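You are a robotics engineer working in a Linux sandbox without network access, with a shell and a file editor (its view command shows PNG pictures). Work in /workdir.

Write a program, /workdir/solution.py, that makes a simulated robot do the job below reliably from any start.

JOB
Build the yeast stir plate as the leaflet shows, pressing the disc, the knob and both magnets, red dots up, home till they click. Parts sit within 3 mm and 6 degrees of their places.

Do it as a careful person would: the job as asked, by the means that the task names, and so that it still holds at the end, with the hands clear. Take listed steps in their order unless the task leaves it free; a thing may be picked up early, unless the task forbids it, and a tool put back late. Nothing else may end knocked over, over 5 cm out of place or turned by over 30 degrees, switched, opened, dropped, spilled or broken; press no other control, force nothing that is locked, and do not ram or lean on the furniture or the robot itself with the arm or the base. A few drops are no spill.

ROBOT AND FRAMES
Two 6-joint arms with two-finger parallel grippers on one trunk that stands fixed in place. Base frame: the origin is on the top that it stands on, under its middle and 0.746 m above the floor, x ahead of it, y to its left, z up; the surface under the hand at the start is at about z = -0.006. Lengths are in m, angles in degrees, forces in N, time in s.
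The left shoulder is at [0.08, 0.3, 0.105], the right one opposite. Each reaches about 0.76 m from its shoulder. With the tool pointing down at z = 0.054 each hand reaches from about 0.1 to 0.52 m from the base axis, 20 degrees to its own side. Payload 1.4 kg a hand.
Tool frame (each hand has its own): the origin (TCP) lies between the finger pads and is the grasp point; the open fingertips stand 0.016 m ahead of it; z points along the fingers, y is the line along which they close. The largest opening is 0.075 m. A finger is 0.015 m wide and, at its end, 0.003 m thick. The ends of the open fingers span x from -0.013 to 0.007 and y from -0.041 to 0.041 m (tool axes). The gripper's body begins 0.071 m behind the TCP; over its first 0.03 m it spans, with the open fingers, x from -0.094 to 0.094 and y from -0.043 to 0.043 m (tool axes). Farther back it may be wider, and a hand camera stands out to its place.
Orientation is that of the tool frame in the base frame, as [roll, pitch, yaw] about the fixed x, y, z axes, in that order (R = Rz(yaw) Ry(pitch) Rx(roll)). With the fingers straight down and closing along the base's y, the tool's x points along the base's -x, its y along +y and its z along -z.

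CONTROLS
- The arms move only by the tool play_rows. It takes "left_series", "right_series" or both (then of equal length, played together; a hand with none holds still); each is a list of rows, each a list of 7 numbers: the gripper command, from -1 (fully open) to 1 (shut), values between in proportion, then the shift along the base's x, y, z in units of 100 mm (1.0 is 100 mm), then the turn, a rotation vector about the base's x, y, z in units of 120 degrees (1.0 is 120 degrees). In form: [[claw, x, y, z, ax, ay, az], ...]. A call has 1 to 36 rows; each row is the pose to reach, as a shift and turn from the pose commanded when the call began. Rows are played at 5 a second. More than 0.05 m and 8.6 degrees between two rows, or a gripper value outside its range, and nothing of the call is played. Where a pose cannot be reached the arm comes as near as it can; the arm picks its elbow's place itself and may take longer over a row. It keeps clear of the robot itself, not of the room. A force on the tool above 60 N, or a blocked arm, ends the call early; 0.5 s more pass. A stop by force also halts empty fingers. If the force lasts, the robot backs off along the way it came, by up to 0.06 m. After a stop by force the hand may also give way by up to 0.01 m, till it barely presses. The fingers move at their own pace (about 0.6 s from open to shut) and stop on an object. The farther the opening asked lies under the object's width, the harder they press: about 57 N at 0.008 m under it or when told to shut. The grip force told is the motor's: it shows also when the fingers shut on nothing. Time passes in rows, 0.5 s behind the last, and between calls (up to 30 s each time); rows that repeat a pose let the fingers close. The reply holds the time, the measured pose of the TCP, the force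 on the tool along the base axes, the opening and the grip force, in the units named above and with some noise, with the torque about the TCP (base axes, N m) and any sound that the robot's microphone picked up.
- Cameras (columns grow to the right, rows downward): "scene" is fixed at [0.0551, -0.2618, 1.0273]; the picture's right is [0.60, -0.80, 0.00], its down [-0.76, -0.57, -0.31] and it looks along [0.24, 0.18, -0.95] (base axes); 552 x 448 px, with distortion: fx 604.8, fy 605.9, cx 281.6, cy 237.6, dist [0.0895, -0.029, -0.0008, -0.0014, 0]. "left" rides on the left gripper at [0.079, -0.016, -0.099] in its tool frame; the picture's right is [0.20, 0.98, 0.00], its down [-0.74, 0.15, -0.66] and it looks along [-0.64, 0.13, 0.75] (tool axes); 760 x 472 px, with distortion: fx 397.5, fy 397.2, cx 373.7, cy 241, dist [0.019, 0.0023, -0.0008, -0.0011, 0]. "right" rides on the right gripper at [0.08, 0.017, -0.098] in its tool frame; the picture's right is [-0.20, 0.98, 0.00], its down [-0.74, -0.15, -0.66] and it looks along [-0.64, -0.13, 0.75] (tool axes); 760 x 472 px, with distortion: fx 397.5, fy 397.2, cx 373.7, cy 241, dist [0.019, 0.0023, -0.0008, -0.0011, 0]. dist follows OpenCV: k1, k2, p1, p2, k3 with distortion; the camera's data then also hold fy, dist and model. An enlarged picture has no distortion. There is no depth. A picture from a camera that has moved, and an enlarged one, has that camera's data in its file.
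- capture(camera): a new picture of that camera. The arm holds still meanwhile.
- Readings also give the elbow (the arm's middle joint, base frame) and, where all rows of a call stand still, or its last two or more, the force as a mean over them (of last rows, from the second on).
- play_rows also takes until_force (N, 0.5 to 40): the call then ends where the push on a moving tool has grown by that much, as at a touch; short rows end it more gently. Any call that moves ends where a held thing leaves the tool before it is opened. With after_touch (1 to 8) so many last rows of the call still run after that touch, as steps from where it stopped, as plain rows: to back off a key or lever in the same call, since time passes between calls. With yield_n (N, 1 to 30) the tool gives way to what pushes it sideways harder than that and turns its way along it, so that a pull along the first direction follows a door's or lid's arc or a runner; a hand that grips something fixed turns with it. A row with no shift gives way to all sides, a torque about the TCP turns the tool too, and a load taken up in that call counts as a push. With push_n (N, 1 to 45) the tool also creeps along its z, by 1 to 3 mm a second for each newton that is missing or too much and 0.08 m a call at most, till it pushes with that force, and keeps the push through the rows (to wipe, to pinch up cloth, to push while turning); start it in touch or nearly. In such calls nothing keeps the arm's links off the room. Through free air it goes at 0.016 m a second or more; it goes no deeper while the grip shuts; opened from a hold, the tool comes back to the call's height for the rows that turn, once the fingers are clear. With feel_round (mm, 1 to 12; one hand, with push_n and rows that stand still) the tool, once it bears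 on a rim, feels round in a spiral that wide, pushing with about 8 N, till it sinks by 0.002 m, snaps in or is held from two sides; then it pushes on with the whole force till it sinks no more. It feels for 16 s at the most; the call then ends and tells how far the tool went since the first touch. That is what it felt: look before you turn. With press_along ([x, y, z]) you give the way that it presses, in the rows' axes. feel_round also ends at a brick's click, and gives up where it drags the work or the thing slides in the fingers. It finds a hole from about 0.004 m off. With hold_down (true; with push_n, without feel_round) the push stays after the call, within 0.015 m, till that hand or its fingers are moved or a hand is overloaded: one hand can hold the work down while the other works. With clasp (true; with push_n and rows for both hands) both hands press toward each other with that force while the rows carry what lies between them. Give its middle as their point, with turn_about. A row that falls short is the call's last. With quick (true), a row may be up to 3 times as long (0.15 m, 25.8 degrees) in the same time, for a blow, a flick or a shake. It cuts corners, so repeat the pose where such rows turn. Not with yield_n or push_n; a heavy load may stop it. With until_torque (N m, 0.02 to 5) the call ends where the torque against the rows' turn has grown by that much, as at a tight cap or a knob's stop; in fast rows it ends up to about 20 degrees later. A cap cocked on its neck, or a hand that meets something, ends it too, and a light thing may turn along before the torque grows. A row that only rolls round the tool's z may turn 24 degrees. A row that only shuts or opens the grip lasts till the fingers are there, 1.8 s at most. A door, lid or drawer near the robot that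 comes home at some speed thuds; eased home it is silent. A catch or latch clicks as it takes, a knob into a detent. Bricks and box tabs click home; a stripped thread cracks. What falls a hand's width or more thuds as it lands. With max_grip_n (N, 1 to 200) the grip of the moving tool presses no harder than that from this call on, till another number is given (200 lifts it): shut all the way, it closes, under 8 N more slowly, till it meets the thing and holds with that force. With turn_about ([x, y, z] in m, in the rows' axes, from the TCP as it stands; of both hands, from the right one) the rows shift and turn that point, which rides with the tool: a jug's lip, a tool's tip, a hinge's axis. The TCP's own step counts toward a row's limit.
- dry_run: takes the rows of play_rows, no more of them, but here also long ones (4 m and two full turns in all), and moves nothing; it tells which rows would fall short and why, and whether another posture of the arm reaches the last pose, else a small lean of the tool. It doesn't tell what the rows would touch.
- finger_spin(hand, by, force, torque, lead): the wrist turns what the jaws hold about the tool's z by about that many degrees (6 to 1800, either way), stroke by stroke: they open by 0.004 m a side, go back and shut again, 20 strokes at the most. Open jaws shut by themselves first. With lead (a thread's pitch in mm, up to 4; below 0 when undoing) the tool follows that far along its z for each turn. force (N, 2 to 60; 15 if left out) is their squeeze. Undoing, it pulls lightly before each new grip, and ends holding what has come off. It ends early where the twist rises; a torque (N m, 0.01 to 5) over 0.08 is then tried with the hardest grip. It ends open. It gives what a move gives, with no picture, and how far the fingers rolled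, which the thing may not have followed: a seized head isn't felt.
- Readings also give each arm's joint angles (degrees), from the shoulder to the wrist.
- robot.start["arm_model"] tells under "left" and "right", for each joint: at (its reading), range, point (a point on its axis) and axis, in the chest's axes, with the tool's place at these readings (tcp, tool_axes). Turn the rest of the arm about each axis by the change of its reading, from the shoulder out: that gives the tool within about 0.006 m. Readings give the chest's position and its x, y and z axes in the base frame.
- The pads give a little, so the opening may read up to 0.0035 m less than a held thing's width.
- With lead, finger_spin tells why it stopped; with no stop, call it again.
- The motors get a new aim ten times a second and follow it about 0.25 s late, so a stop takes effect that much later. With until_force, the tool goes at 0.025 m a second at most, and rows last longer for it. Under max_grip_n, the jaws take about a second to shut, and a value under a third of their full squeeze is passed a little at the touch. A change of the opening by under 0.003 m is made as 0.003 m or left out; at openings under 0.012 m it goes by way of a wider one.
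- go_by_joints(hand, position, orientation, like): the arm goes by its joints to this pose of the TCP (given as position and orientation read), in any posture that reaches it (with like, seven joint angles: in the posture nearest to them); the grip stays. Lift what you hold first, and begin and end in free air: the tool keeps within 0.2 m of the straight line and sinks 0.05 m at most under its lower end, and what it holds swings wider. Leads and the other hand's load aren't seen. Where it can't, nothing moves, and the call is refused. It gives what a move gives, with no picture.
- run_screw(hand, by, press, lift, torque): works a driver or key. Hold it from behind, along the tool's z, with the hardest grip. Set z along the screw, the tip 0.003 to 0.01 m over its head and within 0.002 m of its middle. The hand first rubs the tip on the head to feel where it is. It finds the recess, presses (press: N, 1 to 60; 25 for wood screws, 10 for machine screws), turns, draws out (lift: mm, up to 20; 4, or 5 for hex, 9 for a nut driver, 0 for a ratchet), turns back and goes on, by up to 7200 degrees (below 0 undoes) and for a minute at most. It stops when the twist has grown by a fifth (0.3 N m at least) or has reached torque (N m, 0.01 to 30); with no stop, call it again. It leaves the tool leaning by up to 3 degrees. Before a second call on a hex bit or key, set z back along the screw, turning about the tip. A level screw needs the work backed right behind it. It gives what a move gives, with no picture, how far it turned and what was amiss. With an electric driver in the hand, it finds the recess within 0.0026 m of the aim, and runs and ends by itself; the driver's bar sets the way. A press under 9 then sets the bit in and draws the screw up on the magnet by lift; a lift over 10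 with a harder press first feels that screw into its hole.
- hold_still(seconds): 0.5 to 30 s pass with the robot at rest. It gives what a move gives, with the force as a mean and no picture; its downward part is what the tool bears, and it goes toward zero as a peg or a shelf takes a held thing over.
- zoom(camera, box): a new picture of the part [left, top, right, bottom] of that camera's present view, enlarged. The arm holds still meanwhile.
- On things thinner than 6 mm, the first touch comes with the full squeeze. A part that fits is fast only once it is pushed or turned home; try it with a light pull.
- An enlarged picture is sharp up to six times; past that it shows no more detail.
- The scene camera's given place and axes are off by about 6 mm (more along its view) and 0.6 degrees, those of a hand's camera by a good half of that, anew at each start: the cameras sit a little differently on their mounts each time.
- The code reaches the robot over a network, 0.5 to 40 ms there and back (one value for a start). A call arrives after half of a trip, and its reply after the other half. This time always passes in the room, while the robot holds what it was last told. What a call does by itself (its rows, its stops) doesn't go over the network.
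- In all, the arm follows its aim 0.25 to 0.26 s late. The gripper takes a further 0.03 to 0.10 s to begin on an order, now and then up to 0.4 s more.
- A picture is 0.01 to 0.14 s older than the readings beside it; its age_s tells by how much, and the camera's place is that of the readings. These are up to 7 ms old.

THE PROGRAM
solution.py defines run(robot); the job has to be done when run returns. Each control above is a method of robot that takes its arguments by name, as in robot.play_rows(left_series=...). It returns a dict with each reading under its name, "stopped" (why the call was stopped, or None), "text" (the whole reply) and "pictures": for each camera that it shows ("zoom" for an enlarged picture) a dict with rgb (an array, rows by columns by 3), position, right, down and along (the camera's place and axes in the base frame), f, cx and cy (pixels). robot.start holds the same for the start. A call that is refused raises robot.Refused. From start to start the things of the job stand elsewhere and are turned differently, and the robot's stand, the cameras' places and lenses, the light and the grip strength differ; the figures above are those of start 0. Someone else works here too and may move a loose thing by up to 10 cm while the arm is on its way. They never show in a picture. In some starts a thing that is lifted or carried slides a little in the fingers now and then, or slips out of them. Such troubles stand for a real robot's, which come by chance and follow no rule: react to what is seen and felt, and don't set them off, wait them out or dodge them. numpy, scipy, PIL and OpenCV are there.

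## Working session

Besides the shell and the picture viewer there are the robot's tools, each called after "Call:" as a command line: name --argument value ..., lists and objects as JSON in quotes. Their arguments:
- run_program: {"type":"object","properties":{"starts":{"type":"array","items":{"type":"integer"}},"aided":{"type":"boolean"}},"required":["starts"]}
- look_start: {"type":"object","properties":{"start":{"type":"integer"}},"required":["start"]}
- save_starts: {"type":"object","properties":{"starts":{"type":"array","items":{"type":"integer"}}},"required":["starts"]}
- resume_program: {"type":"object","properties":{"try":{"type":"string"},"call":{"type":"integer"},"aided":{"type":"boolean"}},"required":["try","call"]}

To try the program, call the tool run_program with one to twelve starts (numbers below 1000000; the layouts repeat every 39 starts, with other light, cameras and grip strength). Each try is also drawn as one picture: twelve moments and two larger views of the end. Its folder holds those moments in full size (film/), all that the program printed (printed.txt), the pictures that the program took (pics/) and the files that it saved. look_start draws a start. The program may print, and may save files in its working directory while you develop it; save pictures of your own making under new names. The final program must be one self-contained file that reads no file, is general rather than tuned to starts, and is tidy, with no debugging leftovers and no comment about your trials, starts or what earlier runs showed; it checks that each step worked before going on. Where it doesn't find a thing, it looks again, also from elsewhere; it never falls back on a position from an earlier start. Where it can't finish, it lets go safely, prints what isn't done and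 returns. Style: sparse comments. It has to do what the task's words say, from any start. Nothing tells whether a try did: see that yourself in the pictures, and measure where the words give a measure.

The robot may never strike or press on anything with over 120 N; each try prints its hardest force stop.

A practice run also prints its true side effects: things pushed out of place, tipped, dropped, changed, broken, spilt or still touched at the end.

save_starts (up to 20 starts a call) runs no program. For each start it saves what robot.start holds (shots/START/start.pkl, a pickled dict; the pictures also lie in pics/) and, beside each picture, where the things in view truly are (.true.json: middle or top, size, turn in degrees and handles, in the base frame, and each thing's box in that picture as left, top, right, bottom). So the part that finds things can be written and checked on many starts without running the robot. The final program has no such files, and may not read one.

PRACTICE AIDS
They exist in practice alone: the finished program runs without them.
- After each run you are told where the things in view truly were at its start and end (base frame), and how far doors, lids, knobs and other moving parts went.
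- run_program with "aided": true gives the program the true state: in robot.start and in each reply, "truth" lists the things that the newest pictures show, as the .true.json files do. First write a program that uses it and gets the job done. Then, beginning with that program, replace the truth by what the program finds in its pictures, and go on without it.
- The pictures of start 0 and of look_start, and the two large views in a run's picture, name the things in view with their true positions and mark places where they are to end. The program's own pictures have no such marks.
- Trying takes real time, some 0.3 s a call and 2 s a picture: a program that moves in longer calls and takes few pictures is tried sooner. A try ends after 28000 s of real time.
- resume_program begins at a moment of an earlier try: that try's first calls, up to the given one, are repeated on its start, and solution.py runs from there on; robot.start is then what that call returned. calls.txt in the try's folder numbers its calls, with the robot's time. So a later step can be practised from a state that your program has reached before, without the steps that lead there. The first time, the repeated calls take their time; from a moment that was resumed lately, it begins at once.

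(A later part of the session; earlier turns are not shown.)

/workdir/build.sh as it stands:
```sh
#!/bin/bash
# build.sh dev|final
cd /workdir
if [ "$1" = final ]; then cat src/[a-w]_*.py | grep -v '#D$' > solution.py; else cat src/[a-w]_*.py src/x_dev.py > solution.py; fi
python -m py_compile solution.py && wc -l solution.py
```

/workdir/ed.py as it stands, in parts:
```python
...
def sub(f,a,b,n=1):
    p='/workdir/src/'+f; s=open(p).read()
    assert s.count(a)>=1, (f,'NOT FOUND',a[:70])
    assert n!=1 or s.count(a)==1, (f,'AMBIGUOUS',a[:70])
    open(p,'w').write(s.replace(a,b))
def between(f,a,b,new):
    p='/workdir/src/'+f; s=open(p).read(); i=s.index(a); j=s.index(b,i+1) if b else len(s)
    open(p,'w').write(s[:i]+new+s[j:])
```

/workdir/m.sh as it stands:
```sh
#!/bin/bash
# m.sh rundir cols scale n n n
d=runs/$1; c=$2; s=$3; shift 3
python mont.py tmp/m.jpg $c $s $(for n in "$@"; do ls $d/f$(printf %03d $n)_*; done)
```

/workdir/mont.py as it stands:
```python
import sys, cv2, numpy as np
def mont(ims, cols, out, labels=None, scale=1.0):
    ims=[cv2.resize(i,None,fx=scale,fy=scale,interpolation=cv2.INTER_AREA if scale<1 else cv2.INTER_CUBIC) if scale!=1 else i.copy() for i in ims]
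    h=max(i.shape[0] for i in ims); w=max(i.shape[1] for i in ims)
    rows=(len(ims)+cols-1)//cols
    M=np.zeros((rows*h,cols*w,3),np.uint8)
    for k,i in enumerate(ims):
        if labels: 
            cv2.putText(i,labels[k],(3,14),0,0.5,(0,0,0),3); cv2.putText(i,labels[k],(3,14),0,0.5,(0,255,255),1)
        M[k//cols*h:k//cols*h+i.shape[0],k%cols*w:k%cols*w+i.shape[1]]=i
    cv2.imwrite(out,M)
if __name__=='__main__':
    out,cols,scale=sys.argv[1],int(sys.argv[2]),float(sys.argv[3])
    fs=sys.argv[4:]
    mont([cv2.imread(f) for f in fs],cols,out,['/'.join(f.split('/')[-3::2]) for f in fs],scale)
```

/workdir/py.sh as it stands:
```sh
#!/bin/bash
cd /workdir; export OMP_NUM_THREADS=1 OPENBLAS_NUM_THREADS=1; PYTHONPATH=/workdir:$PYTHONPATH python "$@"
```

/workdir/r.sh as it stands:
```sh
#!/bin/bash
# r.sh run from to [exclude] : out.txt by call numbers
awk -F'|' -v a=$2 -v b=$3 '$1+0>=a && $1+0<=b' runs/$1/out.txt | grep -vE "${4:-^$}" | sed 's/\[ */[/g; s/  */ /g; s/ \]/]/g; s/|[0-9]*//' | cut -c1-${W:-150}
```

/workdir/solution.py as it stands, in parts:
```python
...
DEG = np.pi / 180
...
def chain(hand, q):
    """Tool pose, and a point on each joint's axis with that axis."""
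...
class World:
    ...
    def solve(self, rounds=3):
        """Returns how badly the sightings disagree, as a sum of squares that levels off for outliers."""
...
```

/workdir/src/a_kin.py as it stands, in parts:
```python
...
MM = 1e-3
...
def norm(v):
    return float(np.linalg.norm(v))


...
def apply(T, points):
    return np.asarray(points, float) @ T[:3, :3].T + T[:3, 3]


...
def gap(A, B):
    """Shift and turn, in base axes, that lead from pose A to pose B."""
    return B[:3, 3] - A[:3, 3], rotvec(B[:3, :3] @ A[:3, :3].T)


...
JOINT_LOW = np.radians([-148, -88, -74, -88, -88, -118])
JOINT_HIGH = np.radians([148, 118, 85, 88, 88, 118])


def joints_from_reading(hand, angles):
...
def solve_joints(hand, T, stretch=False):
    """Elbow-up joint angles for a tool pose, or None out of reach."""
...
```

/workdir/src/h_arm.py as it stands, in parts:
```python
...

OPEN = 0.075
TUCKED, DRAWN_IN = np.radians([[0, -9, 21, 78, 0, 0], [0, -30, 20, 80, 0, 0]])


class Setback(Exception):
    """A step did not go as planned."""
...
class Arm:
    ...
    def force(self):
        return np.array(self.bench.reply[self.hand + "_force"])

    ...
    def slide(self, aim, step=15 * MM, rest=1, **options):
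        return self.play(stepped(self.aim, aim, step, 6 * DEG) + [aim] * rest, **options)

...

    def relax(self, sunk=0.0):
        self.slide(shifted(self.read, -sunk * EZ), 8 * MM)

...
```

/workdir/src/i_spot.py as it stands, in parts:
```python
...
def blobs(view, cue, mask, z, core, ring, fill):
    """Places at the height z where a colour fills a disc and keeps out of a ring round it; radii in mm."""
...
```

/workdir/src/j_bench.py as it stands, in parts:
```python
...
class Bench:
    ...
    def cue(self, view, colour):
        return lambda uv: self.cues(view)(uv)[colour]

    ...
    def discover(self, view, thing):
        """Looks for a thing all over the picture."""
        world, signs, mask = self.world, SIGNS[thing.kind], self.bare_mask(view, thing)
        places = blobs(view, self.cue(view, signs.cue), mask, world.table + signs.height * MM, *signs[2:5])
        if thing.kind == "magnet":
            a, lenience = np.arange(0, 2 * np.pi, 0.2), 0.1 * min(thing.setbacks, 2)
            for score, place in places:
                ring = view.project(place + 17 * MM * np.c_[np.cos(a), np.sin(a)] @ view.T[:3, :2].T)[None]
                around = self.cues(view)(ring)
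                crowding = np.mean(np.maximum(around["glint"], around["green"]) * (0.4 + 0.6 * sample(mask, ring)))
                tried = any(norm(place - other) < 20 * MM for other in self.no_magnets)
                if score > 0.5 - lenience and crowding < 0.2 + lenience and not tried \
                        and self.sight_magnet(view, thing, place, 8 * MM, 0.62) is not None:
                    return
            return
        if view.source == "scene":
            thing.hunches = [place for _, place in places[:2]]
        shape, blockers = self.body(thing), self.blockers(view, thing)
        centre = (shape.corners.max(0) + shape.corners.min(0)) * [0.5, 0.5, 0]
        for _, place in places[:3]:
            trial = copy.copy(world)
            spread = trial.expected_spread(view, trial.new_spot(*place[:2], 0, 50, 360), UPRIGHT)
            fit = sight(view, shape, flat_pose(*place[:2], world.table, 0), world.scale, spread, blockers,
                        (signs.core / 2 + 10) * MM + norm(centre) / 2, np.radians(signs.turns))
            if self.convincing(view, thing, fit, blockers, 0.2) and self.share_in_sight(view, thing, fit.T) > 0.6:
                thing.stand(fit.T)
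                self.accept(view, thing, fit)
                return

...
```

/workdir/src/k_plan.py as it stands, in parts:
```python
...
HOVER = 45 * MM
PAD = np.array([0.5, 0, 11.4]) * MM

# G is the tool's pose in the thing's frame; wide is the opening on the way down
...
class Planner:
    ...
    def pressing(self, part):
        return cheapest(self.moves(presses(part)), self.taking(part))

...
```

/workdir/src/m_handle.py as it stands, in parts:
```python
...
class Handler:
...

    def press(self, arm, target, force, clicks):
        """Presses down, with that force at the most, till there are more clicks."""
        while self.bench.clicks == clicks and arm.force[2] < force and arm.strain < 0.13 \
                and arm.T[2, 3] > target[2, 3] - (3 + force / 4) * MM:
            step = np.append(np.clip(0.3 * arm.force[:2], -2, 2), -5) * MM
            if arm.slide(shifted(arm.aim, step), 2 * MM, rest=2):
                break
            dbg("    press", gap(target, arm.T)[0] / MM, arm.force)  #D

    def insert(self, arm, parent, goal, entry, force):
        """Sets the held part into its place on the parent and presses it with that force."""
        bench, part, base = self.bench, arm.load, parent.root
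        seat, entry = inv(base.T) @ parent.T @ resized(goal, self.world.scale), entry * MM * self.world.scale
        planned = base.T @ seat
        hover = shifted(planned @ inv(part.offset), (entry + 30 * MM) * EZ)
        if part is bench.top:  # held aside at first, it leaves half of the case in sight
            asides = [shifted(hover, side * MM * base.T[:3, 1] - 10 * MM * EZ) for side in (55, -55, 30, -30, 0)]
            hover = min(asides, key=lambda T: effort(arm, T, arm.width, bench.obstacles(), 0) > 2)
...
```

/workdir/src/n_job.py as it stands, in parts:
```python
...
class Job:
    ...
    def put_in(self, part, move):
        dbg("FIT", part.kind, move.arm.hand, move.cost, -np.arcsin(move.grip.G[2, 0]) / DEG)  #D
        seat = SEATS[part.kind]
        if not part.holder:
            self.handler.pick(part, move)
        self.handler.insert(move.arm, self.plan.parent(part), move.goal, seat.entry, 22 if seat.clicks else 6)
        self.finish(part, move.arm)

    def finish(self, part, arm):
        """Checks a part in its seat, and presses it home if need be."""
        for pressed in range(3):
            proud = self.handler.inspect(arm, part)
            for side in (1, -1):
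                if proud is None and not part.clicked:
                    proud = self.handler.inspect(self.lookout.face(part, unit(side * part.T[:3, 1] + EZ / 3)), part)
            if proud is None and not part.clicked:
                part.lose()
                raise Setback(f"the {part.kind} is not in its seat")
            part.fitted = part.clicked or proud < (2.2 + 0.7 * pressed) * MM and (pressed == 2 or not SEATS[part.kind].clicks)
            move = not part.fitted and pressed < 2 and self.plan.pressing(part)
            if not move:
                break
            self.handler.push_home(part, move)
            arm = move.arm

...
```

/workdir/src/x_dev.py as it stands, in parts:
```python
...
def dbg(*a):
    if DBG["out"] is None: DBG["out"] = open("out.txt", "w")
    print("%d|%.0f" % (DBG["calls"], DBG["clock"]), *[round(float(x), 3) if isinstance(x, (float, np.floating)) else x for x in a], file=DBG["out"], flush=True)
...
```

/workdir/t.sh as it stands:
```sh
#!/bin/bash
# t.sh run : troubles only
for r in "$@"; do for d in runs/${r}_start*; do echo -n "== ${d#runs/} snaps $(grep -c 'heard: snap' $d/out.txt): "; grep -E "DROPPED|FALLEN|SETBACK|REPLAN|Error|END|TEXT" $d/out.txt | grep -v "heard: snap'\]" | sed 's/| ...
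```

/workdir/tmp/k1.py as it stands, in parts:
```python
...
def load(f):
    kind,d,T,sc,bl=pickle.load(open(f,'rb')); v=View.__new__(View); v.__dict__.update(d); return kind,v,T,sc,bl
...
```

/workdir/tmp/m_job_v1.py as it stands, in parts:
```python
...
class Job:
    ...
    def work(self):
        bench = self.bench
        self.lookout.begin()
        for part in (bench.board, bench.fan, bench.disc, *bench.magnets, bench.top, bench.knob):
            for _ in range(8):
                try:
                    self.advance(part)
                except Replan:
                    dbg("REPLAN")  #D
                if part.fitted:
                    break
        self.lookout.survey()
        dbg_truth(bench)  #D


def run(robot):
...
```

Call:
run_program --starts '[0,39,78]' --aided true

```text
start 0: the program ran to its end; ended at 161 s after 126 calls; force stops 0; side effects: none; picture: runs/042_start0/film.png
truly, at the start (base frame, m): stir plate case middle [0.297, -0.174, 0.019], turned -79.0 degrees; speed board middle [0.218, 0.037, 0.018], turned -109.0 degrees; fan middle [0.259, -0.06, 0.006], turned -34.0 degrees; stir plate top middle [0.401, -0.325, 0.004], turned -22.0 degrees; magnet disc middle [0.35, 0.171, 0.0], turned 162.0 degrees; magnet middle [0.419, -0.136, 0.0], turned 3.0 degrees; magnet middle [0.368, -0.002, 0.0], turned -71.0 degrees; speed knob middle [0.372, -0.46, 0.004], turned 28.0 degrees; leaflet middle [0.576, -0.078, 0.118], turned -86.0 degrees; dried wort tub middle [0.578, 0.565, 0.064], turned -83.0 degrees; slotted block middle [0.218, 0.037, 0.002], turned -109.0 degrees
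truly, at the end (base frame, m): stir plate case middle [0.297, -0.174, 0.019], turned -79.0 degrees; speed board middle [0.218, 0.037, 0.018], turned -109.0 degrees; fan middle [0.259, -0.06, 0.006], turned -34.0 degrees; stir plate top middle [0.401, -0.325, 0.004], turned -22.0 degrees; magnet disc middle [0.35, 0.171, 0.0], turned 162.0 degrees; magnet middle [0.419, -0.136, 0.0], turned 3.0 degrees; magnet middle [0.368, -0.002, 0.0], turned -71.0 degrees; speed knob middle [0.372, -0.46, 0.004], turned 28.0 degrees; leaflet middle [0.576, -0.078, 0.118], turned -86.0 degrees; slotted block middle [0.218, 0.037, 0.002], turned -109.0 degrees

start 39: the program ran to its end; ended at 148 s after 106 calls; force stops 0; side effects: none; picture: runs/042_start39/film.png
truly, at the start (base frame, m): stir plate case middle [0.297, -0.174, 0.019], turned -79.0 degrees; speed board middle [0.218, 0.037, 0.018], turned -109.0 degrees; fan middle [0.259, -0.06, 0.006], turned -34.0 degrees; stir plate top middle [0.401, -0.325, 0.004], turned -22.0 degrees; magnet disc middle [0.35, 0.171, 0.0], turned 162.0 degrees; magnet middle [0.419, -0.136, 0.0], turned 3.0 degrees; magnet middle [0.368, -0.002, 0.0], turned -71.0 degrees; speed knob middle [0.372, -0.46, 0.004], turned 28.0 degrees; leaflet middle [0.576, -0.078, 0.118], turned -86.0 degrees; dried wort tub middle [0.578, 0.565, 0.064], turned -83.0 degrees; slotted block middle [0.218, 0.037, 0.002], turned -109.0 degrees
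truly, at the end (base frame, m): stir plate case middle [0.297, -0.174, 0.019], turned -79.0 degrees; speed board middle [0.218, 0.037, 0.018], turned -109.0 degrees; fan middle [0.259, -0.06, 0.006], turned -34.0 degrees; stir plate top middle [0.401, -0.325, 0.004], turned -22.0 degrees; magnet disc middle [0.35, 0.171, 0.0], turned 162.0 degrees; magnet middle [0.419, -0.136, 0.0], turned 3.0 degrees; magnet middle [0.368, -0.002, 0.0], turned -71.0 degrees; speed knob middle [0.372, -0.46, 0.004], turned 28.0 degrees; dried wort tub middle [0.578, 0.565, 0.064], turned -83.0 degrees; leaflet middle [0.576, -0.078, 0.118], turned -86.0 degrees; slotted block middle [0.218, 0.037, 0.002], turned -109.0 degrees

start 78: the program ran to its end; ended at 151 s after 112 calls; force stops 0; side effects: none; picture: runs/042_start78/film.png
truly, at the start (base frame, m): stir plate case middle [0.297, -0.174, 0.019], turned -79.0 degrees; speed board middle [0.218, 0.037, 0.018], turned -109.0 degrees; fan middle [0.259, -0.06, 0.006], turned -34.0 degrees; stir plate top middle [0.401, -0.325, 0.004], turned -22.0 degrees; magnet disc middle [0.35, 0.171, 0.0], turned 162.0 degrees; magnet middle [0.419, -0.136, 0.0], turned 3.0 degrees; magnet middle [0.368, -0.002, 0.0], turned -71.0 degrees; speed knob middle [0.372, -0.46, 0.004], turned 28.0 degrees; leaflet middle [0.576, -0.078, 0.118], turned -86.0 degrees; dried wort tub middle [0.578, 0.565, 0.064], turned -83.0 degrees; slotted block middle [0.218, 0.037, 0.002], turned -109.0 degrees
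truly, at the end (base frame, m): stir plate case middle [0.297, -0.174, 0.019], turned -79.0 degrees; speed board middle [0.218, 0.037, 0.018], turned -109.0 degrees; fan middle [0.259, -0.06, 0.006], turned -34.0 degrees; stir plate top middle [0.401, -0.325, 0.004], turned -22.0 degrees; magnet disc middle [0.35, 0.171, 0.0], turned 162.0 degrees; magnet middle [0.419, -0.136, 0.0], turned 3.0 degrees; magnet middle [0.368, -0.002, 0.0], turned -71.0 degrees; speed knob middle [0.372, -0.46, 0.004], turned 28.0 degrees; dried wort tub middle [0.578, 0.565, 0.064], turned -83.0 degrees; leaflet middle [0.576, -0.078, 0.118], turned -86.0 degrees; slotted block middle [0.218, 0.037, 0.002], turned -109.0 degrees
```

```bash
cd /workdir && ./build.sh dev; grep " P " runs/042_start0/out.txt | awk 'NR%3==1' | sed 's/\[ */[/g; s/  */ /g; s/ \]/]/g'; cat > tmp/k.py <<'EOF'
import pickle,glob
from solution import *
for f in sorted(glob.glob('runs/042_start*/rows.pkl')):
    rows=pickle.load(open(f,'rb'))
    for k in range(3):
        D=[];Tq=[]
        for tag,qa,qr,F,M in rows:
            if tag[0]!=k: continue
            T,P,A=chain('left',qr)
            Tq.append(-(np.cross(A,T[:3,3]-P)@F+A@M)); D.append(qa-qr)
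        D=np.array(D);Tq=np.array(Tq)
        print(f[9:17],k,[ "%.0f%+.1f(%.1f)"%(*np.polyfit(D[:,j],Tq[:,j],1),np.ptp(D[:,j])/DEG) for j in range(6)])
EOF
./py.sh tmp/k.py
```

```text
2795 solution.py
45|58 P 0 [-0.1 -0.1 0.02] [0. -0.1 -0.] [-0.1 0.3 9.2] [0.02, -0.11, -0.06] [-3.07 -0.25 -11.18] [0.05 0.76 0.16]
48|62 P 0 [-0.19 0.2 -0.1] [0.19 0.1 0.2] [1.4 0.6 16.] [0.04, -0.23, 0.0] [-9.18 -1.19 -17.53] [-0.31 2.08 -0.02]
51|66 P 0 [-0.49 -0. -0.4] [0.19 0.1 0.1] [2.1 0.5 22.3] [0.14, -0.13, -0.04] [-15.27 -1.65 -23.42] [-0.48 3.6 0.1]
54|70 P 0 [-2.69 0.73 -2.38] [0.06 0.89 0.3] [2.7 -1.1 27.1] [0.2, -0.32, -0.02] [-19.55 -2.93 -27.53] [-0.51 4.31 -0.09]
82|99 P 1 [-0.39 0.01 -0.37] [0.08 -0.11 -0.01] [-1.7 0.6 13.] [-0.02, -0.06, 0.0] [-11.2 -1.23 -23.03] [-0.38 3.25 0.13]
85|103 P 1 [-1.11 -0.05 -0.33] [-0.06 -0.38 -0.07] [-0.2 2.1 20.2] [-0.04, -0.01, -0.02] [-22.56 -1.7 -36.] [-0.35 6.55 0.17]
88|108 P 1 [-3.86 0.38 -4.25] [-0.16 0.83 -0.08] [-1.5 0.8 25.8] [0.09, -0.24, 0.02] [-32.35 -2.59 -44.43] [-0.28 8.34 0.14]
116|139 P 2 [-0.41 0.22 -0.72] [0.01 -0.4 0.] [-2.9 0.3 7.8] [0.12, -0.04, 0.0] [-10.89 -1.25 -27.01] [-0.12 3.68 0.11]
119|146 P 2 [-1.11 -0.16 -1.45] [-0. -0.21 0.2] [-5.4 -0.5 16.] [0.15, -0.18, 0.03] [-28.81 -1.88 -51.72] [-0.38 8.23 -0.09]
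122|152 P 2 [-1.7 -0.76 -2.87] [0.08 -0.01 0.14] [-6.9 0.2 25.2] [0.09, -0.21, 0.01] [-48.31 -2.41 -73.81] [-0.71 12.77 -0.01]
start0/r 0 ['-64-0.1(0.3)', '76+0.3(4.1)', '76+0.0(4.2)', '15+0.4(3.8)', '-1-0.0(0.4)', '5+0.0(0.3)']
start0/r 1 ['47-0.2(0.3)', '73+0.4(6.2)', '64+0.8(4.4)', '23+0.4(1.6)', '-3-0.1(1.0)', '8+0.0(0.4)']
start0/r 2 ['-50-0.1(0.2)', '72+0.7(9.2)', '71+0.4(4.5)', '-4+0.1(3.5)', '-39-0.1(0.2)', '8+0.0(0.3)']
start39/ 0 ['-74-0.0(0.2)', '76+0.1(4.1)', '75+0.2(3.9)', '14+0.3(3.5)', '12+0.0(0.3)', '-2-0.0(0.2)']
start39/ 1 ['40-0.2(0.4)', '77+0.4(6.1)', '71+0.4(4.4)', '13+0.2(1.2)', '11-0.1(0.6)', '-3-0.0(0.4)']
start39/ 2 ['46-0.1(0.1)', '72+0.8(9.2)', '80-0.4(4.3)', '-5+0.1(3.8)', '-18-0.0(0.2)', '12+0.0(0.1)']
start78/ 0 ['-8-0.1(0.4)', '86-0.3(3.8)', '99-1.0(4.4)', '-10-0.9(3.6)', '-10+0.0(0.4)', '12-0.0(0.3)']
start78/ 1 ['-61-0.1(0.2)', '75+0.5(6.5)', '87-0.4(3.9)', '4-0.1(1.0)', '23-0.0(1.1)', '-3-0.0(0.5)']
start78/ 2 ['-117-0.2(0.2)', '72+0.7(9.0)', '75+0.1(4.3)', '1+0.2(3.1)', '9-0.1(0.5)', '-7-0.0(0.2)']
```

```bash
cd /workdir && cat > tmp/k.py <<'EOF'
import pickle,glob
from solution import *
for f in sorted(glob.glob('runs/042_start*/rows.pkl')):
    rows=pickle.load(open(f,'rb'))
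    for k in range(3):
        o=[]
        for tag,qa,qr,F,M in rows:
            if tag[0]!=k or tag[1] not in (1,6,11): continue
            T,P,A=chain('left',qr)
            J=np.hstack([np.cross(A,T[:3,3]-P),A])
            t=-(J@np.r_[F,M]); o.append("%.1f:%.2f"%((qa-qr)[3]/DEG,t[3]))
        print(f[9:17],k,o,'lever',round(J[3,2],3),[ -np.linalg.solve(J,np.array([80,80,80,k4,10,10])*(qa-qr))[[0,2,4]] for k4 in (10,40)],F[[0,2]],M[1])
EOF
./py.sh tmp/k.py
```

```text
start0/r 0 ['-2.1:-0.33', '-3.0:-0.48', '-3.9:-0.66'] lever 0.059 [array([-18.65,  38.45,  -6.98]), array([-19.02,  34.49,  -7.75])] [-4.5 28.6] -0.16
start0/r 1 ['-1.9:0.03', '-1.7:-0.10', '-1.6:-0.48'] lever 0.012 [array([-12.2 ,  32.44,  -3.63]), array([-13.46,  28.99,  -4.81])] [-4.5 28.6] -0.16
start0/r 2 ['-1.7:0.88', '0.2:-0.31', '1.8:0.42'] lever -0.046 [array([-7.4 , 28.5 , -0.75]), array([-9.53, 25.39, -2.32])] [-4.5 28.6] -0.16
start39/ 0 ['-1.7:-0.18', '-2.6:-0.45', '-3.6:-0.61'] lever 0.06 [array([-17.87,  39.61,  -6.88]), array([-18.22,  35.76,  -7.62])] [-5.6 29.8] -0.15
start39/ 1 ['-1.5:-0.11', '-1.5:-0.35', '-1.4:-0.38'] lever 0.013 [array([-10.97,  33.45,  -3.37]), array([-12.2 ,  30.1 ,  -4.52])] [-5.6 29.8] -0.15
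start39/ 2 ['-2.1:1.09', '0.2:0.04', '1.7:0.16'] lever -0.045 [array([-5.82, 29.39, -0.37]), array([-7.91, 26.37, -1.9 ])] [-5.6 29.8] -0.15
start78/ 0 ['-1.8:-0.18', '-2.6:-0.10', '-3.5:-0.49'] lever 0.059 [array([-15.07,  36.91,  -6.11]), array([-15.55,  32.14,  -7.05])] [-5.4 26.6] -0.3
start78/ 1 ['-1.0:-0.12', '-0.9:-0.17', '-0.3:-0.03'] lever 0.012 [array([-8.82, 31.36, -2.84]), array([-10.35,  27.2 ,  -4.27])] [-5.4 26.6] -0.3
start78/ 2 ['-0.9:0.89', '1.0:-0.02', '2.1:0.20'] lever -0.045 [array([-3.58, 27.5 ,  0.01]), array([-6.21, 23.75, -1.9 ])] [-5.4 26.6] -0.3
```

```bash
cd /workdir && cat > tmp/st3.py <<'EOF'
import glob,re,sys,collections
import numpy as np
res=collections.defaultdict(list)
for f in sorted(sum((glob.glob(f'runs/{r}_start*/out.txt') for r in sys.argv[1:]),[])):
    kind=None
    for l in open(f):
        w=l.split()
        if len(w)<3: continue
        if w[1]=='FIT': kind=w[2]; seq=[]
        elif w[1] in('CARRY','DRAG'): kind=None
        elif kind and w[1] in('press','lowered'):
            seq.append([float(x) for x in re.findall(r'-?\d+\.\d*',l.split(w[1])[1])])
        elif kind and w[1]=='SEATED' and seq:
            s=np.array(seq); res[kind].append('%.0f/%.0f/%.0f'%(s[:,5].max(),np.hypot(*s[-1,3:5]),np.hypot(*(s[-1,:2]-s[0,:2])))); kind=None
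for k,v in res.items():
    if k in ('disc','magnet','knob'): print(k,' '.join(sorted(v,key=lambda x:float(x.split('/')[0]))))
EOF
python tmp/st3.py 037 039 040 041
```

```text
disc 2/1/0 3/2/0 3/0/0 3/3/0 4/2/0 4/2/0 4/2/1 4/3/0 4/1/0 4/1/0 5/4/1 5/2/0 5/2/0 5/2/0 5/8/0 5/3/0 5/1/0 5/4/0 5/1/0 5/6/0 5/0/0 5/3/0 5/2/0 6/1/0 6/2/0 6/2/0 6/4/0 6/1/0 6/7/0 6/3/0 6/3/0 7/3/0 7/1/0 7/3/0 7/1/0 7/5/0 7/1/0 8/1/0 8/0/0 8/3/0 8/2/0 8/2/0
magnet 2/4/0 2/3/0 3/1/0 3/1/0 4/9/0 4/8/1 4/3/0 4/5/0 4/6/0 4/1/0 4/1/0 5/1/0 5/2/0 5/2/0 5/1/0 5/5/0 5/2/0 5/6/0 5/1/0 5/2/0 5/3/0 5/1/0 5/3/0 5/1/0 6/1/0 6/2/0 6/2/0 6/4/0 6/3/0 6/2/0 6/2/0 6/4/0 6/2/0 6/2/0 6/5/0 6/3/0 6/1/0 6/2/0 6/3/0 6/2/0 6/3/0 6/1/0 6/1/0 6/5/0 6/3/0 6/2/0 6/2/1 6/4/0 6/1/0 6/1/0 6/1/0 7/1/0 7/3/0 7/2/0 7/3/0 7/1/0 7/2/0 7/1/0 7/2/0 7/2/0 7/2/0 7/1/0 7/1/0 7/1/0 7/1/0 7/4/1 7/1/0 7/2/0 7/2/0 7/2/0 8/1/0 8/5/0 8/1/0 8/0/0 8/4/0 8/3/0 8/3/0 8/2/0 8/1/0 9/1/0 9/3/0 9/1/0 10/3/0
knob 7/1/0 8/1/0 8/3/1 9/1/0 10/3/1 10/3/1 11/1/1 11/4/1 13/2/0 16/1/1 16/2/0 16/2/1 17/4/1 17/4/1 18/3/1 18/0/1 19/3/1 19/2/1 20/2/1 20/2/0 20/3/0 20/2/1 22/8/0 22/2/1 22/4/1 22/3/1 22/7/1 22/7/50 22/3/1 23/1/1 23/3/0 23/4/1 23/4/1 23/1/1 24/3/1 24/8/1 24/1/1 24/0/1 24/3/0 25/6/1 25/2/0
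```

```bash
cd /workdir && cat > tmp/e1.py <<'EOF'
from ed import *
sub('a_kin.py','''JOINT_HIGH = np.radians([148, 118, 85, 88, 88, 118])
''','''JOINT_HIGH = np.radians([148, 118, 85, 88, 88, 118])
JOINT_SPRINGS = np.array([80, 80, 80, 13, 13, 13])  # N m per radian
''')
sub('h_arm.py','''    def relax(self, sunk=0.0):''','''    def bear_on(self, force):
        """Winds the soft joints up so that the pads push with that much more force, and in no other direction."""
        T, points, axes = chain(self.hand, self.joints)
        q = solve_joints(self.hand, self.aim, stretch=True) + np.cross(axes, apply(T, PAD) - points) @ force / JOINT_SPRINGS
        return self.slide(chain(self.hand, np.clip(q, JOINT_LOW + DEG, JOINT_HIGH - DEG))[0], 3 * MM, rest=2)

    def relax(self, sunk=0.0):''')
sub('h_arm.py','''OPEN = 0.075
''','''OPEN = 0.075
PAD = np.array([0.5, 0, 11.4]) * MM
''')
sub('k_plan.py','''PAD = np.array([0.5, 0, 11.4]) * MM
''','')
between('m_handle.py','    def press(self','    def insert(','''    def press(self, arm, target, force, clicks):
        """Presses straight down, with that force at the most, till there are more clicks."""
        start = arm.T
        for _ in range(round(force / 2)):
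            drift = gap(start, arm.T)[0][:2]
            gave_way = arm.T[2, 3] < target[2, 3] - (3 + force / 4) * MM or norm(drift) > 12 * MM
            if self.bench.clicks > clicks or arm.force[2] > force or gave_way:
                break
            if arm.bear_on(np.append(np.clip(0.2 * arm.force[:2] - 100 * drift, -1, 1), -2.5)):
                break
            dbg("    press", gap(target, arm.T)[0] / MM, arm.force, gap(arm.read, arm.aim)[0] / MM, gap(arm.read, arm.aim)[1] / DEG)  #D

''')
sub('n_job.py','22 if seat.clicks else 6','27 if seat.clicks else 6')
sub('n_job.py','''            move = not part.fitted and pressed < 2 and self.plan.pressing(part)
            if not move:
                break
''','''            if part.fitted:
                return
            move = pressed < 2 and self.plan.pressing(part)
            if not move:
                raise Setback(f"the {part.kind} does not go home")
''')
sub('j_bench.py','''        places = blobs(view, self.cue(view, signs.cue), mask, world.table + signs.height * MM, *signs[2:5])
''','''        cue = self.cue(view, "grey" if self.top.carrier is thing else signs.cue)
        places = blobs(view, cue, mask, world.table + signs.height * MM, *signs[2:5])
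''')
EOF
./py.sh tmp/e1.py; ./build.sh dev
```

```text
2808 solution.py
```

Call:
run_program --starts '[91,121,122,123,124,125,126,130]' --aided true

```text
start 91: the program ran to its end; ended at 681 s after 621 calls; force stops 0; side effects: none; picture: runs/043_start91/film.png
truly, at the start (base frame, m): stir plate case middle [0.421, -0.159, 0.021], turned 108.0 degrees; speed board middle [0.33, -0.011, 0.02], turned -3.0 degrees; fan middle [0.132, -0.063, 0.008], turned 18.0 degrees; stir plate top middle [0.705, -0.027, 0.006], turned 137.0 degrees; magnet disc middle [0.248, -0.193, 0.003], turned 142.0 degrees; magnet middle [0.238, 0.127, 0.002], turned 70.0 degrees; magnet middle [0.42, 0.049, 0.002], turned 117.0 degrees; speed knob middle [0.521, -0.036, 0.006], turned 100.0 degrees; leaflet middle [0.59, 0.277, 0.134], turned -7.0 degrees; slotted block middle [0.33, -0.011, 0.004], turned -3.0 degrees
truly, at the end (base frame, m): stir plate case middle [0.422, -0.158, 0.021], turned 107.0 degrees; speed board middle [0.358, -0.18, 0.02], turned 107.0 degrees; fan middle [0.401, -0.166, 0.017], turned 18.0 degrees; stir plate top middle [0.4, -0.166, 0.048], turned -163.0 degrees; magnet disc middle [0.401, -0.166, 0.029], turned 108.0 degrees; magnet middle [0.396, -0.153, 0.036], turned -11.0 degrees; speed knob middle [0.483, -0.139, 0.035], turned 136.0 degrees; slotted block middle [0.33, -0.012, 0.004], turned -3.0 degrees; leaflet middle [0.589, 0.278, 0.134], turned -7.0 degrees; dried wort tub middle [-0.123, 0.468, 0.07], turned -13.0 degrees
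The stir plate is built.

start 121: the program ran to its end; ended at 1157 s after 1083 calls; force stops 0; side effects: none; picture: runs/043_start121/film.png
truly, at the start (base frame, m): stir plate case middle [0.282, -0.18, 0.019], turned 35.0 degrees; speed board middle [0.372, 0.045, 0.018], turned -96.0 degrees; fan middle [0.454, -0.047, 0.006], turned -112.0 degrees; stir plate top middle [0.375, -0.409, 0.005], turned 31.0 degrees; magnet disc middle [0.245, 0.153, 0.001], turned 1.0 degrees; magnet middle [0.301, -0.048, 0.001], turned -10.0 degrees; magnet middle [0.474, 0.108, 0.001], turned -32.0 degrees; speed knob middle [0.434, -0.164, 0.004], turned 118.0 degrees; slotted block middle [0.372, 0.045, 0.003], turned -96.0 degrees; leaflet middle [0.621, -0.111, 0.118], turned -88.0 degrees
truly, at the end (base frame, m): stir plate case middle [0.282, -0.18, 0.019], turned 35.0 degrees; speed board middle [0.216, -0.411, 0.012], turned 140.0 degrees; fan middle [0.454, -0.047, 0.006], turned -112.0 degrees; stir plate top middle [0.375, -0.409, 0.005], turned 31.0 degrees; magnet middle [0.301, -0.048, 0.001], turned -10.0 degrees; magnet middle [0.474, 0.108, 0.001], turned -32.0 degrees; speed knob middle [0.434, -0.164, 0.004], turned 118.0 degrees; slotted block middle [0.348, 0.029, 0.003], turned -85.0 degrees
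Not done: board, fan, disc, magnet, magnet, top, knob still to be put in (the block is not to be found).

start 122: the program ran to its end; ended at 564 s after 530 calls; force stops 0; side effects: none; picture: runs/043_start122/film.png
truly, at the start (base frame, m): stir plate case middle [0.28, -0.171, 0.022], turned 71.0 degrees; speed board middle [0.422, -0.084, 0.021], turned -84.0 degrees; fan middle [0.371, 0.203, 0.01], turned 97.0 degrees; stir plate top middle [0.312, -0.447, 0.008], turned -92.0 degrees; magnet disc middle [0.248, 0.108, 0.004], turned -104.0 degrees; magnet middle [0.288, -0.022, 0.004], turned 86.0 degrees; magnet middle [0.169, 0.044, 0.004], turned 148.0 degrees; speed knob middle [0.426, -0.453, 0.007], turned -99.0 degrees; slotted block middle [0.422, -0.084, 0.006], turned -84.0 degrees; leaflet middle [0.611, -0.081, 0.137], turned -98.0 degrees; dried wort tub middle [0.717, 0.506, 0.07], turned -92.0 degrees
truly, at the end (base frame, m): stir plate case middle [0.28, -0.171, 0.022], turned 71.0 degrees; fan middle [0.258, -0.164, 0.019], turned 161.0 degrees; stir plate top middle [0.258, -0.163, 0.05], turned -19.0 degrees; magnet disc middle [0.258, -0.164, 0.031], turned -109.0 degrees; magnet middle [0.263, -0.15, 0.038], turned -171.0 degrees; speed knob middle [0.341, -0.191, 0.036], turned -37.0 degrees; slotted block middle [0.421, -0.084, 0.006], turned -84.0 degrees
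The stir plate is built.

start 123: the program ran to its end; ended at 806 s after 754 calls; force stops 0; side effects: none; picture: runs/043_start123/film.png
truly, at the start (base frame, m): stir plate case middle [0.452, -0.162, 0.014], turned 152.0 degrees; speed board middle [0.374, 0.064, 0.014], turned -43.0 degrees; fan middle [0.173, 0.022, 0.002], turned -131.0 degrees; stir plate top middle [0.59, 0.017, 0.0], turned 98.0 degrees; magnet disc middle [0.287, -0.029, -0.004], turned 35.0 degrees; magnet middle [0.243, 0.12, -0.004], turned 143.0 degrees; magnet middle [0.314, -0.094, -0.004], turned 87.0 degrees; speed knob middle [0.784, -0.123, 0.0], turned -27.0 degrees; leaflet middle [0.51, 0.273, 0.118], turned -22.0 degrees; slotted block middle [0.374, 0.064, -0.002], turned -43.0 degrees
truly, at the end (base frame, m): stir plate case middle [0.452, -0.162, 0.014], turned 152.0 degrees; speed board middle [0.42, -0.222, 0.014], turned -28.0 degrees; stir plate top middle [0.44, -0.182, 0.042], turned -28.0 degrees; magnet disc middle [0.44, -0.183, 0.023], turned 152.0 degrees; magnet middle [0.428, -0.176, 0.031], turned 151.0 degrees; speed knob middle [0.482, -0.106, 0.029], turned 85.0 degrees; leaflet middle [0.51, 0.273, 0.118], turned -22.0 degrees; slotted block middle [0.374, 0.064, -0.002], turned -43.0 degrees
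The stir plate is built.

start 124: the program ran to its end; ended at 668 s after 639 calls; force stops 0; side effects: none; picture: runs/043_start124/film.png
truly, at the start (base frame, m): stir plate case middle [0.287, 0.04, 0.025], turned 87.0 degrees; speed board middle [0.287, 0.214, 0.024], turned -57.0 degrees; fan middle [0.384, 0.33, 0.011], turned 158.0 degrees; stir plate top middle [0.497, -0.321, 0.01], turned 10.0 degrees; magnet disc middle [0.235, 0.348, 0.006], turned -170.0 degrees; magnet middle [0.11, 0.054, 0.005], turned 74.0 degrees; magnet middle [0.348, 0.253, 0.005], turned 113.0 degrees; speed knob middle [0.391, -0.071, 0.009], turned 143.0 degrees; slotted block middle [0.287, 0.214, 0.008], turned -57.0 degrees; leaflet middle [0.628, 0.094, 0.131], turned -72.0 degrees
truly, at the end (base frame, m): stir plate case middle [0.287, 0.04, 0.025], turned 87.0 degrees; fan middle [0.262, 0.041, 0.021], turned 177.0 degrees; stir plate top middle [0.262, 0.041, 0.054], turned 177.0 degrees; magnet disc middle [0.262, 0.041, 0.034], turned -93.0 degrees; magnet middle [0.261, 0.026, 0.041], turned 87.0 degrees; magnet middle [0.263, 0.055, 0.041], turned -18.0 degrees; speed knob middle [0.354, 0.037, 0.04], turned -171.0 degrees; slotted block middle [0.287, 0.214, 0.008], turned -56.0 degrees
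The stir plate is built.

start 125: the program ran to its end; ended at 613 s after 606 calls; force stops 0; side effects: none; picture: runs/043_start125/film.png
truly, at the start (base frame, m): stir plate case middle [0.441, 0.363, 0.022], turned 45.0 degrees; speed board middle [0.606, 0.175, 0.021], turned -164.0 degrees; fan middle [0.624, 0.427, 0.008], turned -103.0 degrees; stir plate top middle [0.223, 0.167, 0.006], turned 166.0 degrees; magnet disc middle [0.437, 0.106, 0.002], turned -130.0 degrees; magnet middle [0.574, 0.231, 0.002], turned 53.0 degrees; magnet middle [0.526, 0.191, 0.002], turned -139.0 degrees; speed knob middle [0.392, 0.182, 0.006], turned -151.0 degrees; slotted block middle [0.606, 0.175, 0.004], turned -164.0 degrees; leaflet middle [0.559, -0.109, 0.128], turned -143.0 degrees
truly, at the end (base frame, m): stir plate case middle [0.441, 0.363, 0.022], turned 45.0 degrees; speed board middle [0.389, 0.416, 0.021], turned -135.0 degrees; fan middle [0.423, 0.381, 0.018], turned 136.0 degrees; stir plate top middle [0.423, 0.381, 0.052], turned 134.0 degrees; magnet disc middle [0.423, 0.381, 0.031], turned -135.0 degrees; magnet middle [0.434, 0.392, 0.039], turned -70.0 degrees; magnet middle [0.413, 0.371, 0.039], turned -46.0 degrees; speed knob middle [0.49, 0.314, 0.037], turned -107.0 degrees; leaflet middle [0.559, -0.109, 0.128], turned -143.0 degrees
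The stir plate is built.

start 126: the program ran to its end; ended at 602 s after 528 calls; force stops 0; side effects: none; picture: runs/043_start126/film.png
truly, at the start (base frame, m): stir plate case middle [0.442, -0.117, 0.02], turned -59.0 degrees; speed board middle [0.267, -0.164, 0.019], turned -58.0 degrees; fan middle [0.293, 0.008, 0.007], turned -44.0 degrees; stir plate top middle [0.454, -0.377, 0.006], turned -25.0 degrees; magnet disc middle [0.202, 0.05, 0.002], turned 147.0 degrees; magnet middle [0.166, -0.028, 0.002], turned 178.0 degrees; magnet middle [0.324, 0.1, 0.002], turned 76.0 degrees; speed knob middle [0.593, -0.252, 0.005], turned -26.0 degrees; slotted block middle [0.267, -0.164, 0.004], turned -58.0 degrees; leaflet middle [0.553, 0.094, 0.131], turned -36.0 degrees
truly, at the end (base frame, m): stir plate case middle [0.401, -0.128, 0.02], turned -79.0 degrees; speed board middle [0.467, -0.115, 0.019], turned 101.0 degrees; fan middle [0.424, -0.123, 0.017], turned -169.0 degrees; stir plate top middle [0.423, -0.123, 0.046], turned -169.0 degrees; speed knob middle [0.34, -0.139, 0.033], turned 45.0 degrees; slotted block middle [0.266, -0.165, 0.004], turned -59.0 degrees; leaflet middle [0.553, 0.094, 0.131], turned -36.0 degrees
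The stir plate is built.

start 130: the program ran to its end; ended at 715 s after 682 calls; force stops 0; side effects: none; picture: runs/043_start130/film.png
truly, at the start (base frame, m): stir plate case middle [0.421, -0.159, 0.021], turned 108.0 degrees; speed board middle [0.33, -0.011, 0.02], turned -3.0 degrees; fan middle [0.132, -0.063, 0.008], turned 18.0 degrees; stir plate top middle [0.705, -0.027, 0.006], turned 137.0 degrees; magnet disc middle [0.248, -0.193, 0.003], turned 142.0 degrees; magnet middle [0.238, 0.127, 0.002], turned 70.0 degrees; magnet middle [0.42, 0.049, 0.002], turned 117.0 degrees; speed knob middle [0.521, -0.036, 0.006], turned 100.0 degrees; leaflet middle [0.59, 0.277, 0.134], turned -7.0 degrees; slotted block middle [0.33, -0.011, 0.004], turned -3.0 degrees
truly, at the end (base frame, m): stir plate case middle [0.421, -0.159, 0.021], turned 108.0 degrees; speed board middle [0.357, -0.179, 0.02], turned 108.0 degrees; fan middle [0.399, -0.166, 0.017], turned 17.0 degrees; stir plate top middle [0.4, -0.166, 0.048], turned -162.0 degrees; magnet disc middle [0.399, -0.166, 0.029], turned 107.0 degrees; magnet middle [0.395, -0.153, 0.036], turned 16.0 degrees; speed knob middle [0.482, -0.139, 0.035], turned 132.0 degrees; slotted block middle [0.33, -0.012, 0.004], turned -3.0 degrees; leaflet middle [0.589, 0.278, 0.134], turned -7.0 degrees
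The stir plate is built.
```

```bash
cd /workdir && ./t.sh 043; python tmp/st3.py 043; W=150 ./r.sh 043_start121 36 235 "arrived|^[0-9]* register|state|low |feel" | head -70
```

```text
== 043_start121 snaps 0: 191 SB board does not go in;328 SB board does not go in;527 SB board does not go in;759 SB board does not go in;795 SB hand does not get to its place;813 SB hand does not get to its place;831 SB hand does not get to its place;876 SB block is not to be found;920 SB block is not to be found;964 SB block is not to be found;1008 SB block is not to be found;1083 END cpu 89.764;
== 043_start122 snaps 4: 106 SB fan ?;530 END cpu 46.559;
== 043_start123 snaps 4: 497 TEXT ['stopped in row 3 (right hand): held thing left tool; commanded pose is now meas;497 SB top has slipped;505 FALLEN top 0.704 626.001 0.521 0.437;609 SB knob ?;754 END cpu 67.495;
== 043_start124 snaps 4: 494 RP top has moved;639 END cpu 54.886;
== 043_start125 snaps 4: 474 RP top ?;606 END cpu 51.373;
== 043_start126 snaps 4: 364 RP magnet ?;528 END cpu 49.745;
== 043_start130 snaps 4: 682 END cpu 50.655;
== 043_start91 snaps 4: 162 RP disc ?;621 END cpu 53.938;
37 fingers right 0.786 [0.08 -0.07 0.07]
37 FIT board right 1.574 12.0
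39 fit f040 block 0.85 n279 0.628
39 pick board [-1.79 0.72 -0.56] [0. 0. 0.09]
42 fit f041 block 0.86 n292 0.416
42 pick board [-1.41 -0.48 -0.14] [-0. 0. -0.05]
49 width 0.7 1.547 [0.21 -0.09 -0.51]
50 held f042 board 0.62 n48 [0.82 -1.19 0.6] [0.02 0.16 -3.92]
54 held f043 board 0.62 n71 [0.17 -0.06 0.83] [-0.03 -0.65 -0.56]
55 fit f044 case 0.77 n317 1.0
66 held f045 board 0.55 n63 [0.01 0. 0.03] [-0.04 0.07 -0.15]
66 fit f046 case 0.81 n226 [-0.5 0.2 0.31]
66 line [-0.57 0.18 -22.07] [0.06 -0.03 0.3]
66 TRUTH board(-2.4,47.3 z27.9 yaw-175 tilt0)
74 lowered [0.29 0.21 20.15] [-1.4 -0.8 5.5]
106 held f047 board 0.56 n64 [0.07 -0.3 0.48] [-0.41 0.29 -0.57]
106 fit f048 case 0.79 n224 [-0.4 0.3 -0.14]
106 line [-0.59 0.78 -23.47] [0.46 -0.06 0.67]
106 TRUTH board(-3.8,47.0 z26.9 yaw-175 tilt3)
114 held f049 board 0.59 n68 [0.01 -0.01 0.04] [0.01 -0.07 -0.24]
114 fit f050 case 0.81 n223 [0.01 0.12 -0.07]
114 line [0.1 -0.45 -22.63] [-0.17 -0.01 0.05]
114 TRUTH board(-4.1,48.5 z26.9 yaw-174 tilt3)
121 lowered [0.68 0.25 21.39] [-0.5 -1.8 4.1]
147 lowered [-0.09 0.31 18.96] [-0.4 0.2 14.1]
155 held f051 board 0.59 n68 [-0. -0.03 0.01] [-0.01 0.04 0.19]
155 fit f052 case 0.80 n222 [0.21 -0.09 0.1]
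155 line [0.46 -0.36 -22.38] [0.07 -0.17 -0.42]
155 TRUTH board(-4.1,48.5 z25.8 yaw-174 tilt3)
162 lowered [0.59 0.67 21.51] [-0.4 0. 4.8]
191 SETBACK the board does not go in
203 register scene
203 fit f053 case 0.82 n437 1.0
203 fit f054 top 0.85 n272 1.0
203 fit f055 fan 0.82 n246 0.961
203 fit f056 block 0.84 n198 0.0
203 fit f057 knob 0.83 n120 1.0
203 magnet f058 [0.3 -0.05] k 34 0.84 rival 0.74 lying 0.84 up 0.33
203 magnet f059 [0.47 0.1] k 33 0.90 rival 0.84 lying 0.90 up 0.33
203 FIT board right 2.084 11.709
205 held f060 board 0.61 n71 [0.01 0. 0.03] [0.04 -0.05 -0.14]
206 fit f061 case 0.77 n318 1.0
211 held f062 board 0.57 n66 [0.01 0.02 0.02] [0. 0.01 -0.45]
211 fit f063 case 0.82 n230 [-0.31 0.47 0.28]
211 line [-0.4 0.58 -22.09] [0.02 0.14 0.4]
211 TRUTH board(-4.6,47.6 z25.8 yaw-174 tilt2)
213 held f064 board 0.57 n66 [-0. -0.04 0.01] [-0.04 0.1 0.31]
213 fit f065 case 0.79 n219 [0.13 -0.31 0.01]
213 line [0.02 0.14 -22.09] [0.13 0.11 -0.04]
213 TRUTH board(-4.0,48.4 z25.8 yaw-174 tilt2)
220 lowered [0.46 0.17 21.44] [-0.8 -1.5 5.6]Traceback (most recent call last):
  File "/workdir/tmp/st3.py", line 14, in <module>
    s=np.array(seq); res[kind].append('%.0f/%.0f/%.0f'%(s[:,5].max(),np.hypot(*s[-1,3:5]),np.hypot(*(s[-1,:2]-s[0,:2])))); kind=None
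ValueError: setting an array element with a sequence. The requested array has an inhomogeneous shape after 1 dimensions. The detected shape was (3,) + inhomogeneous part.
```

```bash
cd /workdir && sed -i 's/l.split(w\[1\])\[1\])\])/l.split(w[1])[1])][:6])/' tmp/st3.py; python tmp/st3.py 043; grep -h " press" runs/043_start91/out.txt | tail -9 | sed 's/\[ */[/g; s/  */ /g; s/ \]/]/g'; ./m.sh 043_start121 4 0.8 41 42 43 45; for d in runs/04[0-3]_start*; do grep -m1 -E "held.*board" $d/out.txt | sed 's/\[ */[/g; s/  */ /g; s/ \]/]/g; s/.*board//'; done | tr '\n' ';'
```

```text
disc 2/0/0 4/1/0 5/3/1 6/4/0 7/4/1 7/7/0 9/2/0
magnet 4/1/0 5/2/0 5/3/0 5/3/0 6/1/0 6/4/0 6/2/0 6/4/0 7/1/0 7/5/0 7/1/1 7/1/0 8/5/0 8/1/0
knob 13/2/2 17/1/1 17/3/2 17/1/1 23/2/7 26/1/3 26/2/6
597|653 press [-1.24 0.07 -4.02] [-1.2 -0.2 19.2] [-33.62 -2.88 -64.05] [-1.51 11.21 -0.08]
598|654 press [-1.62 -0.03 -4.76] [-1.4 -1. 19.7] [-38.78 -3.92 -70.5] [-1.54 12.6 -0.09]
599|656 press [-2.81 -0.91 -6.68] [-1.4 -0.3 22.5] [-43.3 -4.93 -75.54] [-1.7 13.73 -0.37]
600|658 press [-3.11 -0.82 -7.29] [-0.1 1.9 24.9] [-47.91 -5.7 -81.75] [-1.85 15.25 -0.54]
601|659 press [-3.89 -0.61 -11.1] [-2. -0.3 24.1] [-50.28 -4.25 -84.51] [-1.31 15.56 -0.54]
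602|661 press [-4.2 -0.72 -12.43] [-1.2 -0.6 27.7] [-55.07 -5.03 -89.77] [-1.61 17.07 -0.61]
603|662 press [-3.88 -0.61 -12.88] [-3.7 -0.9 29.2] [-59.56 -6.17 -95.65] [-1.55 18.03 -0.75]
604|664 press [-4.19 -0.81 -13.58] [-0.7 0.7 31.6] [-66.53 -7.81 -101.19] [-1.91 19.85 -1.05]
605|666 press [-4.69 -0.52 -14.8] [-0.8 -0.5 34.2] [-69.62 -7.8 -106.2] [-1.94 20.8 -1.03]
 0.92 n74 [-0.51 -0.2 -0.22] [0.04 -0.3 -0.1]; 0.91 n68 [0.74 0.11 0.01] [-0.14 0.02 -0.01]; 0.94 n77 [1.33 0.13 0.43] [-0.02 -0.01 0.03]; 0.93 n74 [0.55 0.44 0.37] [0.1 0.05 -0.23]; 0.93 n77 [-1.01 0.07 -0.68] [-0.15 -0.35 -0.21]; 0.94 n82 [-1.49 -0.06 -0.85] [0.04 -0.45 -0.16]; 0.94 n76 [0.95 -0.41 0.1] [0.18 0.07 0.13]; 0.94 n90 [-0.06 -0.3 -0.2] [0.33 -0.34 -0.11]; 0.97 n78 [0.35 -0.06 0.07] [-0. -0.09 0.01]; 0.92 n73 [0.55 -0.68 0.06] [0. -0.08 0.]; 0.93 n78 [0.36 -0.01 0.01] [0.01 -0.27 0.2]; 0.91 n88 [0.86 -0.08 0.14] [-0.72 -0.41 0.17]; 0.92 n76 [0.5 -0.16 -0.01] [-0.14 0.05 -0.37]; 0.93 n70 [1.26 -0.34 0.33] [-0.14 -0.11 -0.14]; 0.93 n79 [0.43 0.3 0.13] [-0.05 -0.18 0.09]; 0.94 n76 [0.74 -0.01 0.13] [0.02 -0.01 0.03]; 0.91 n75 [0.37 0.08 0.14] [0.03 -0.08 0.22]; 0.84 n78 [0.48 -0.38 0.13] [-0.1 0.2 0.02]; 0.95 n77 [1.27 -0.22 0.38] [-0.03 0.02 0.16]; 0.87 n98 [-0.05 -0.25 -0.25] [0.16 0.18 -0.]; 0.85 n38 [0.3 -0.08 -0.01] [0.03 -0.01 -0.25]; 0.94 n82 [0.32 -0.38 0.25] [0.03 -0.1 0.01]; 0.92 n78 [0.55 -0.62 -0.09] [0.14 -0.1 0.11]; 0.88 n74 [-0.1 0.22 -0.2] [0.03 -0.23 -0.27]; 0.62 n48 [0.82 -1.19 0.6] [0.02 0.16 -3.92]; 0.87 n62 [0.89 -0.23 0.1] [-0.12 -0.09 -0.29]; 0.89 n79 [0.18 -0.19 0.1] [0.08 -0. -0.08]; 0.84 n80 [0.22 0.48 0.15] [-0.17 0.09 0.42]; 0.95 n85 [-0.37 0.28 -0.25] [0.44 -0.23 0.18]; 0.96 n77 [0.54 -0.14 0.18] [-0.04 -0.03 -0.1]; 0.92 n79 [-0.53 -0.17 0.02] [0. 0.21 -0.16]; 0.92 n78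 [0.05 -0.17 0.04] [-0.16 -0.1 0.04];
```

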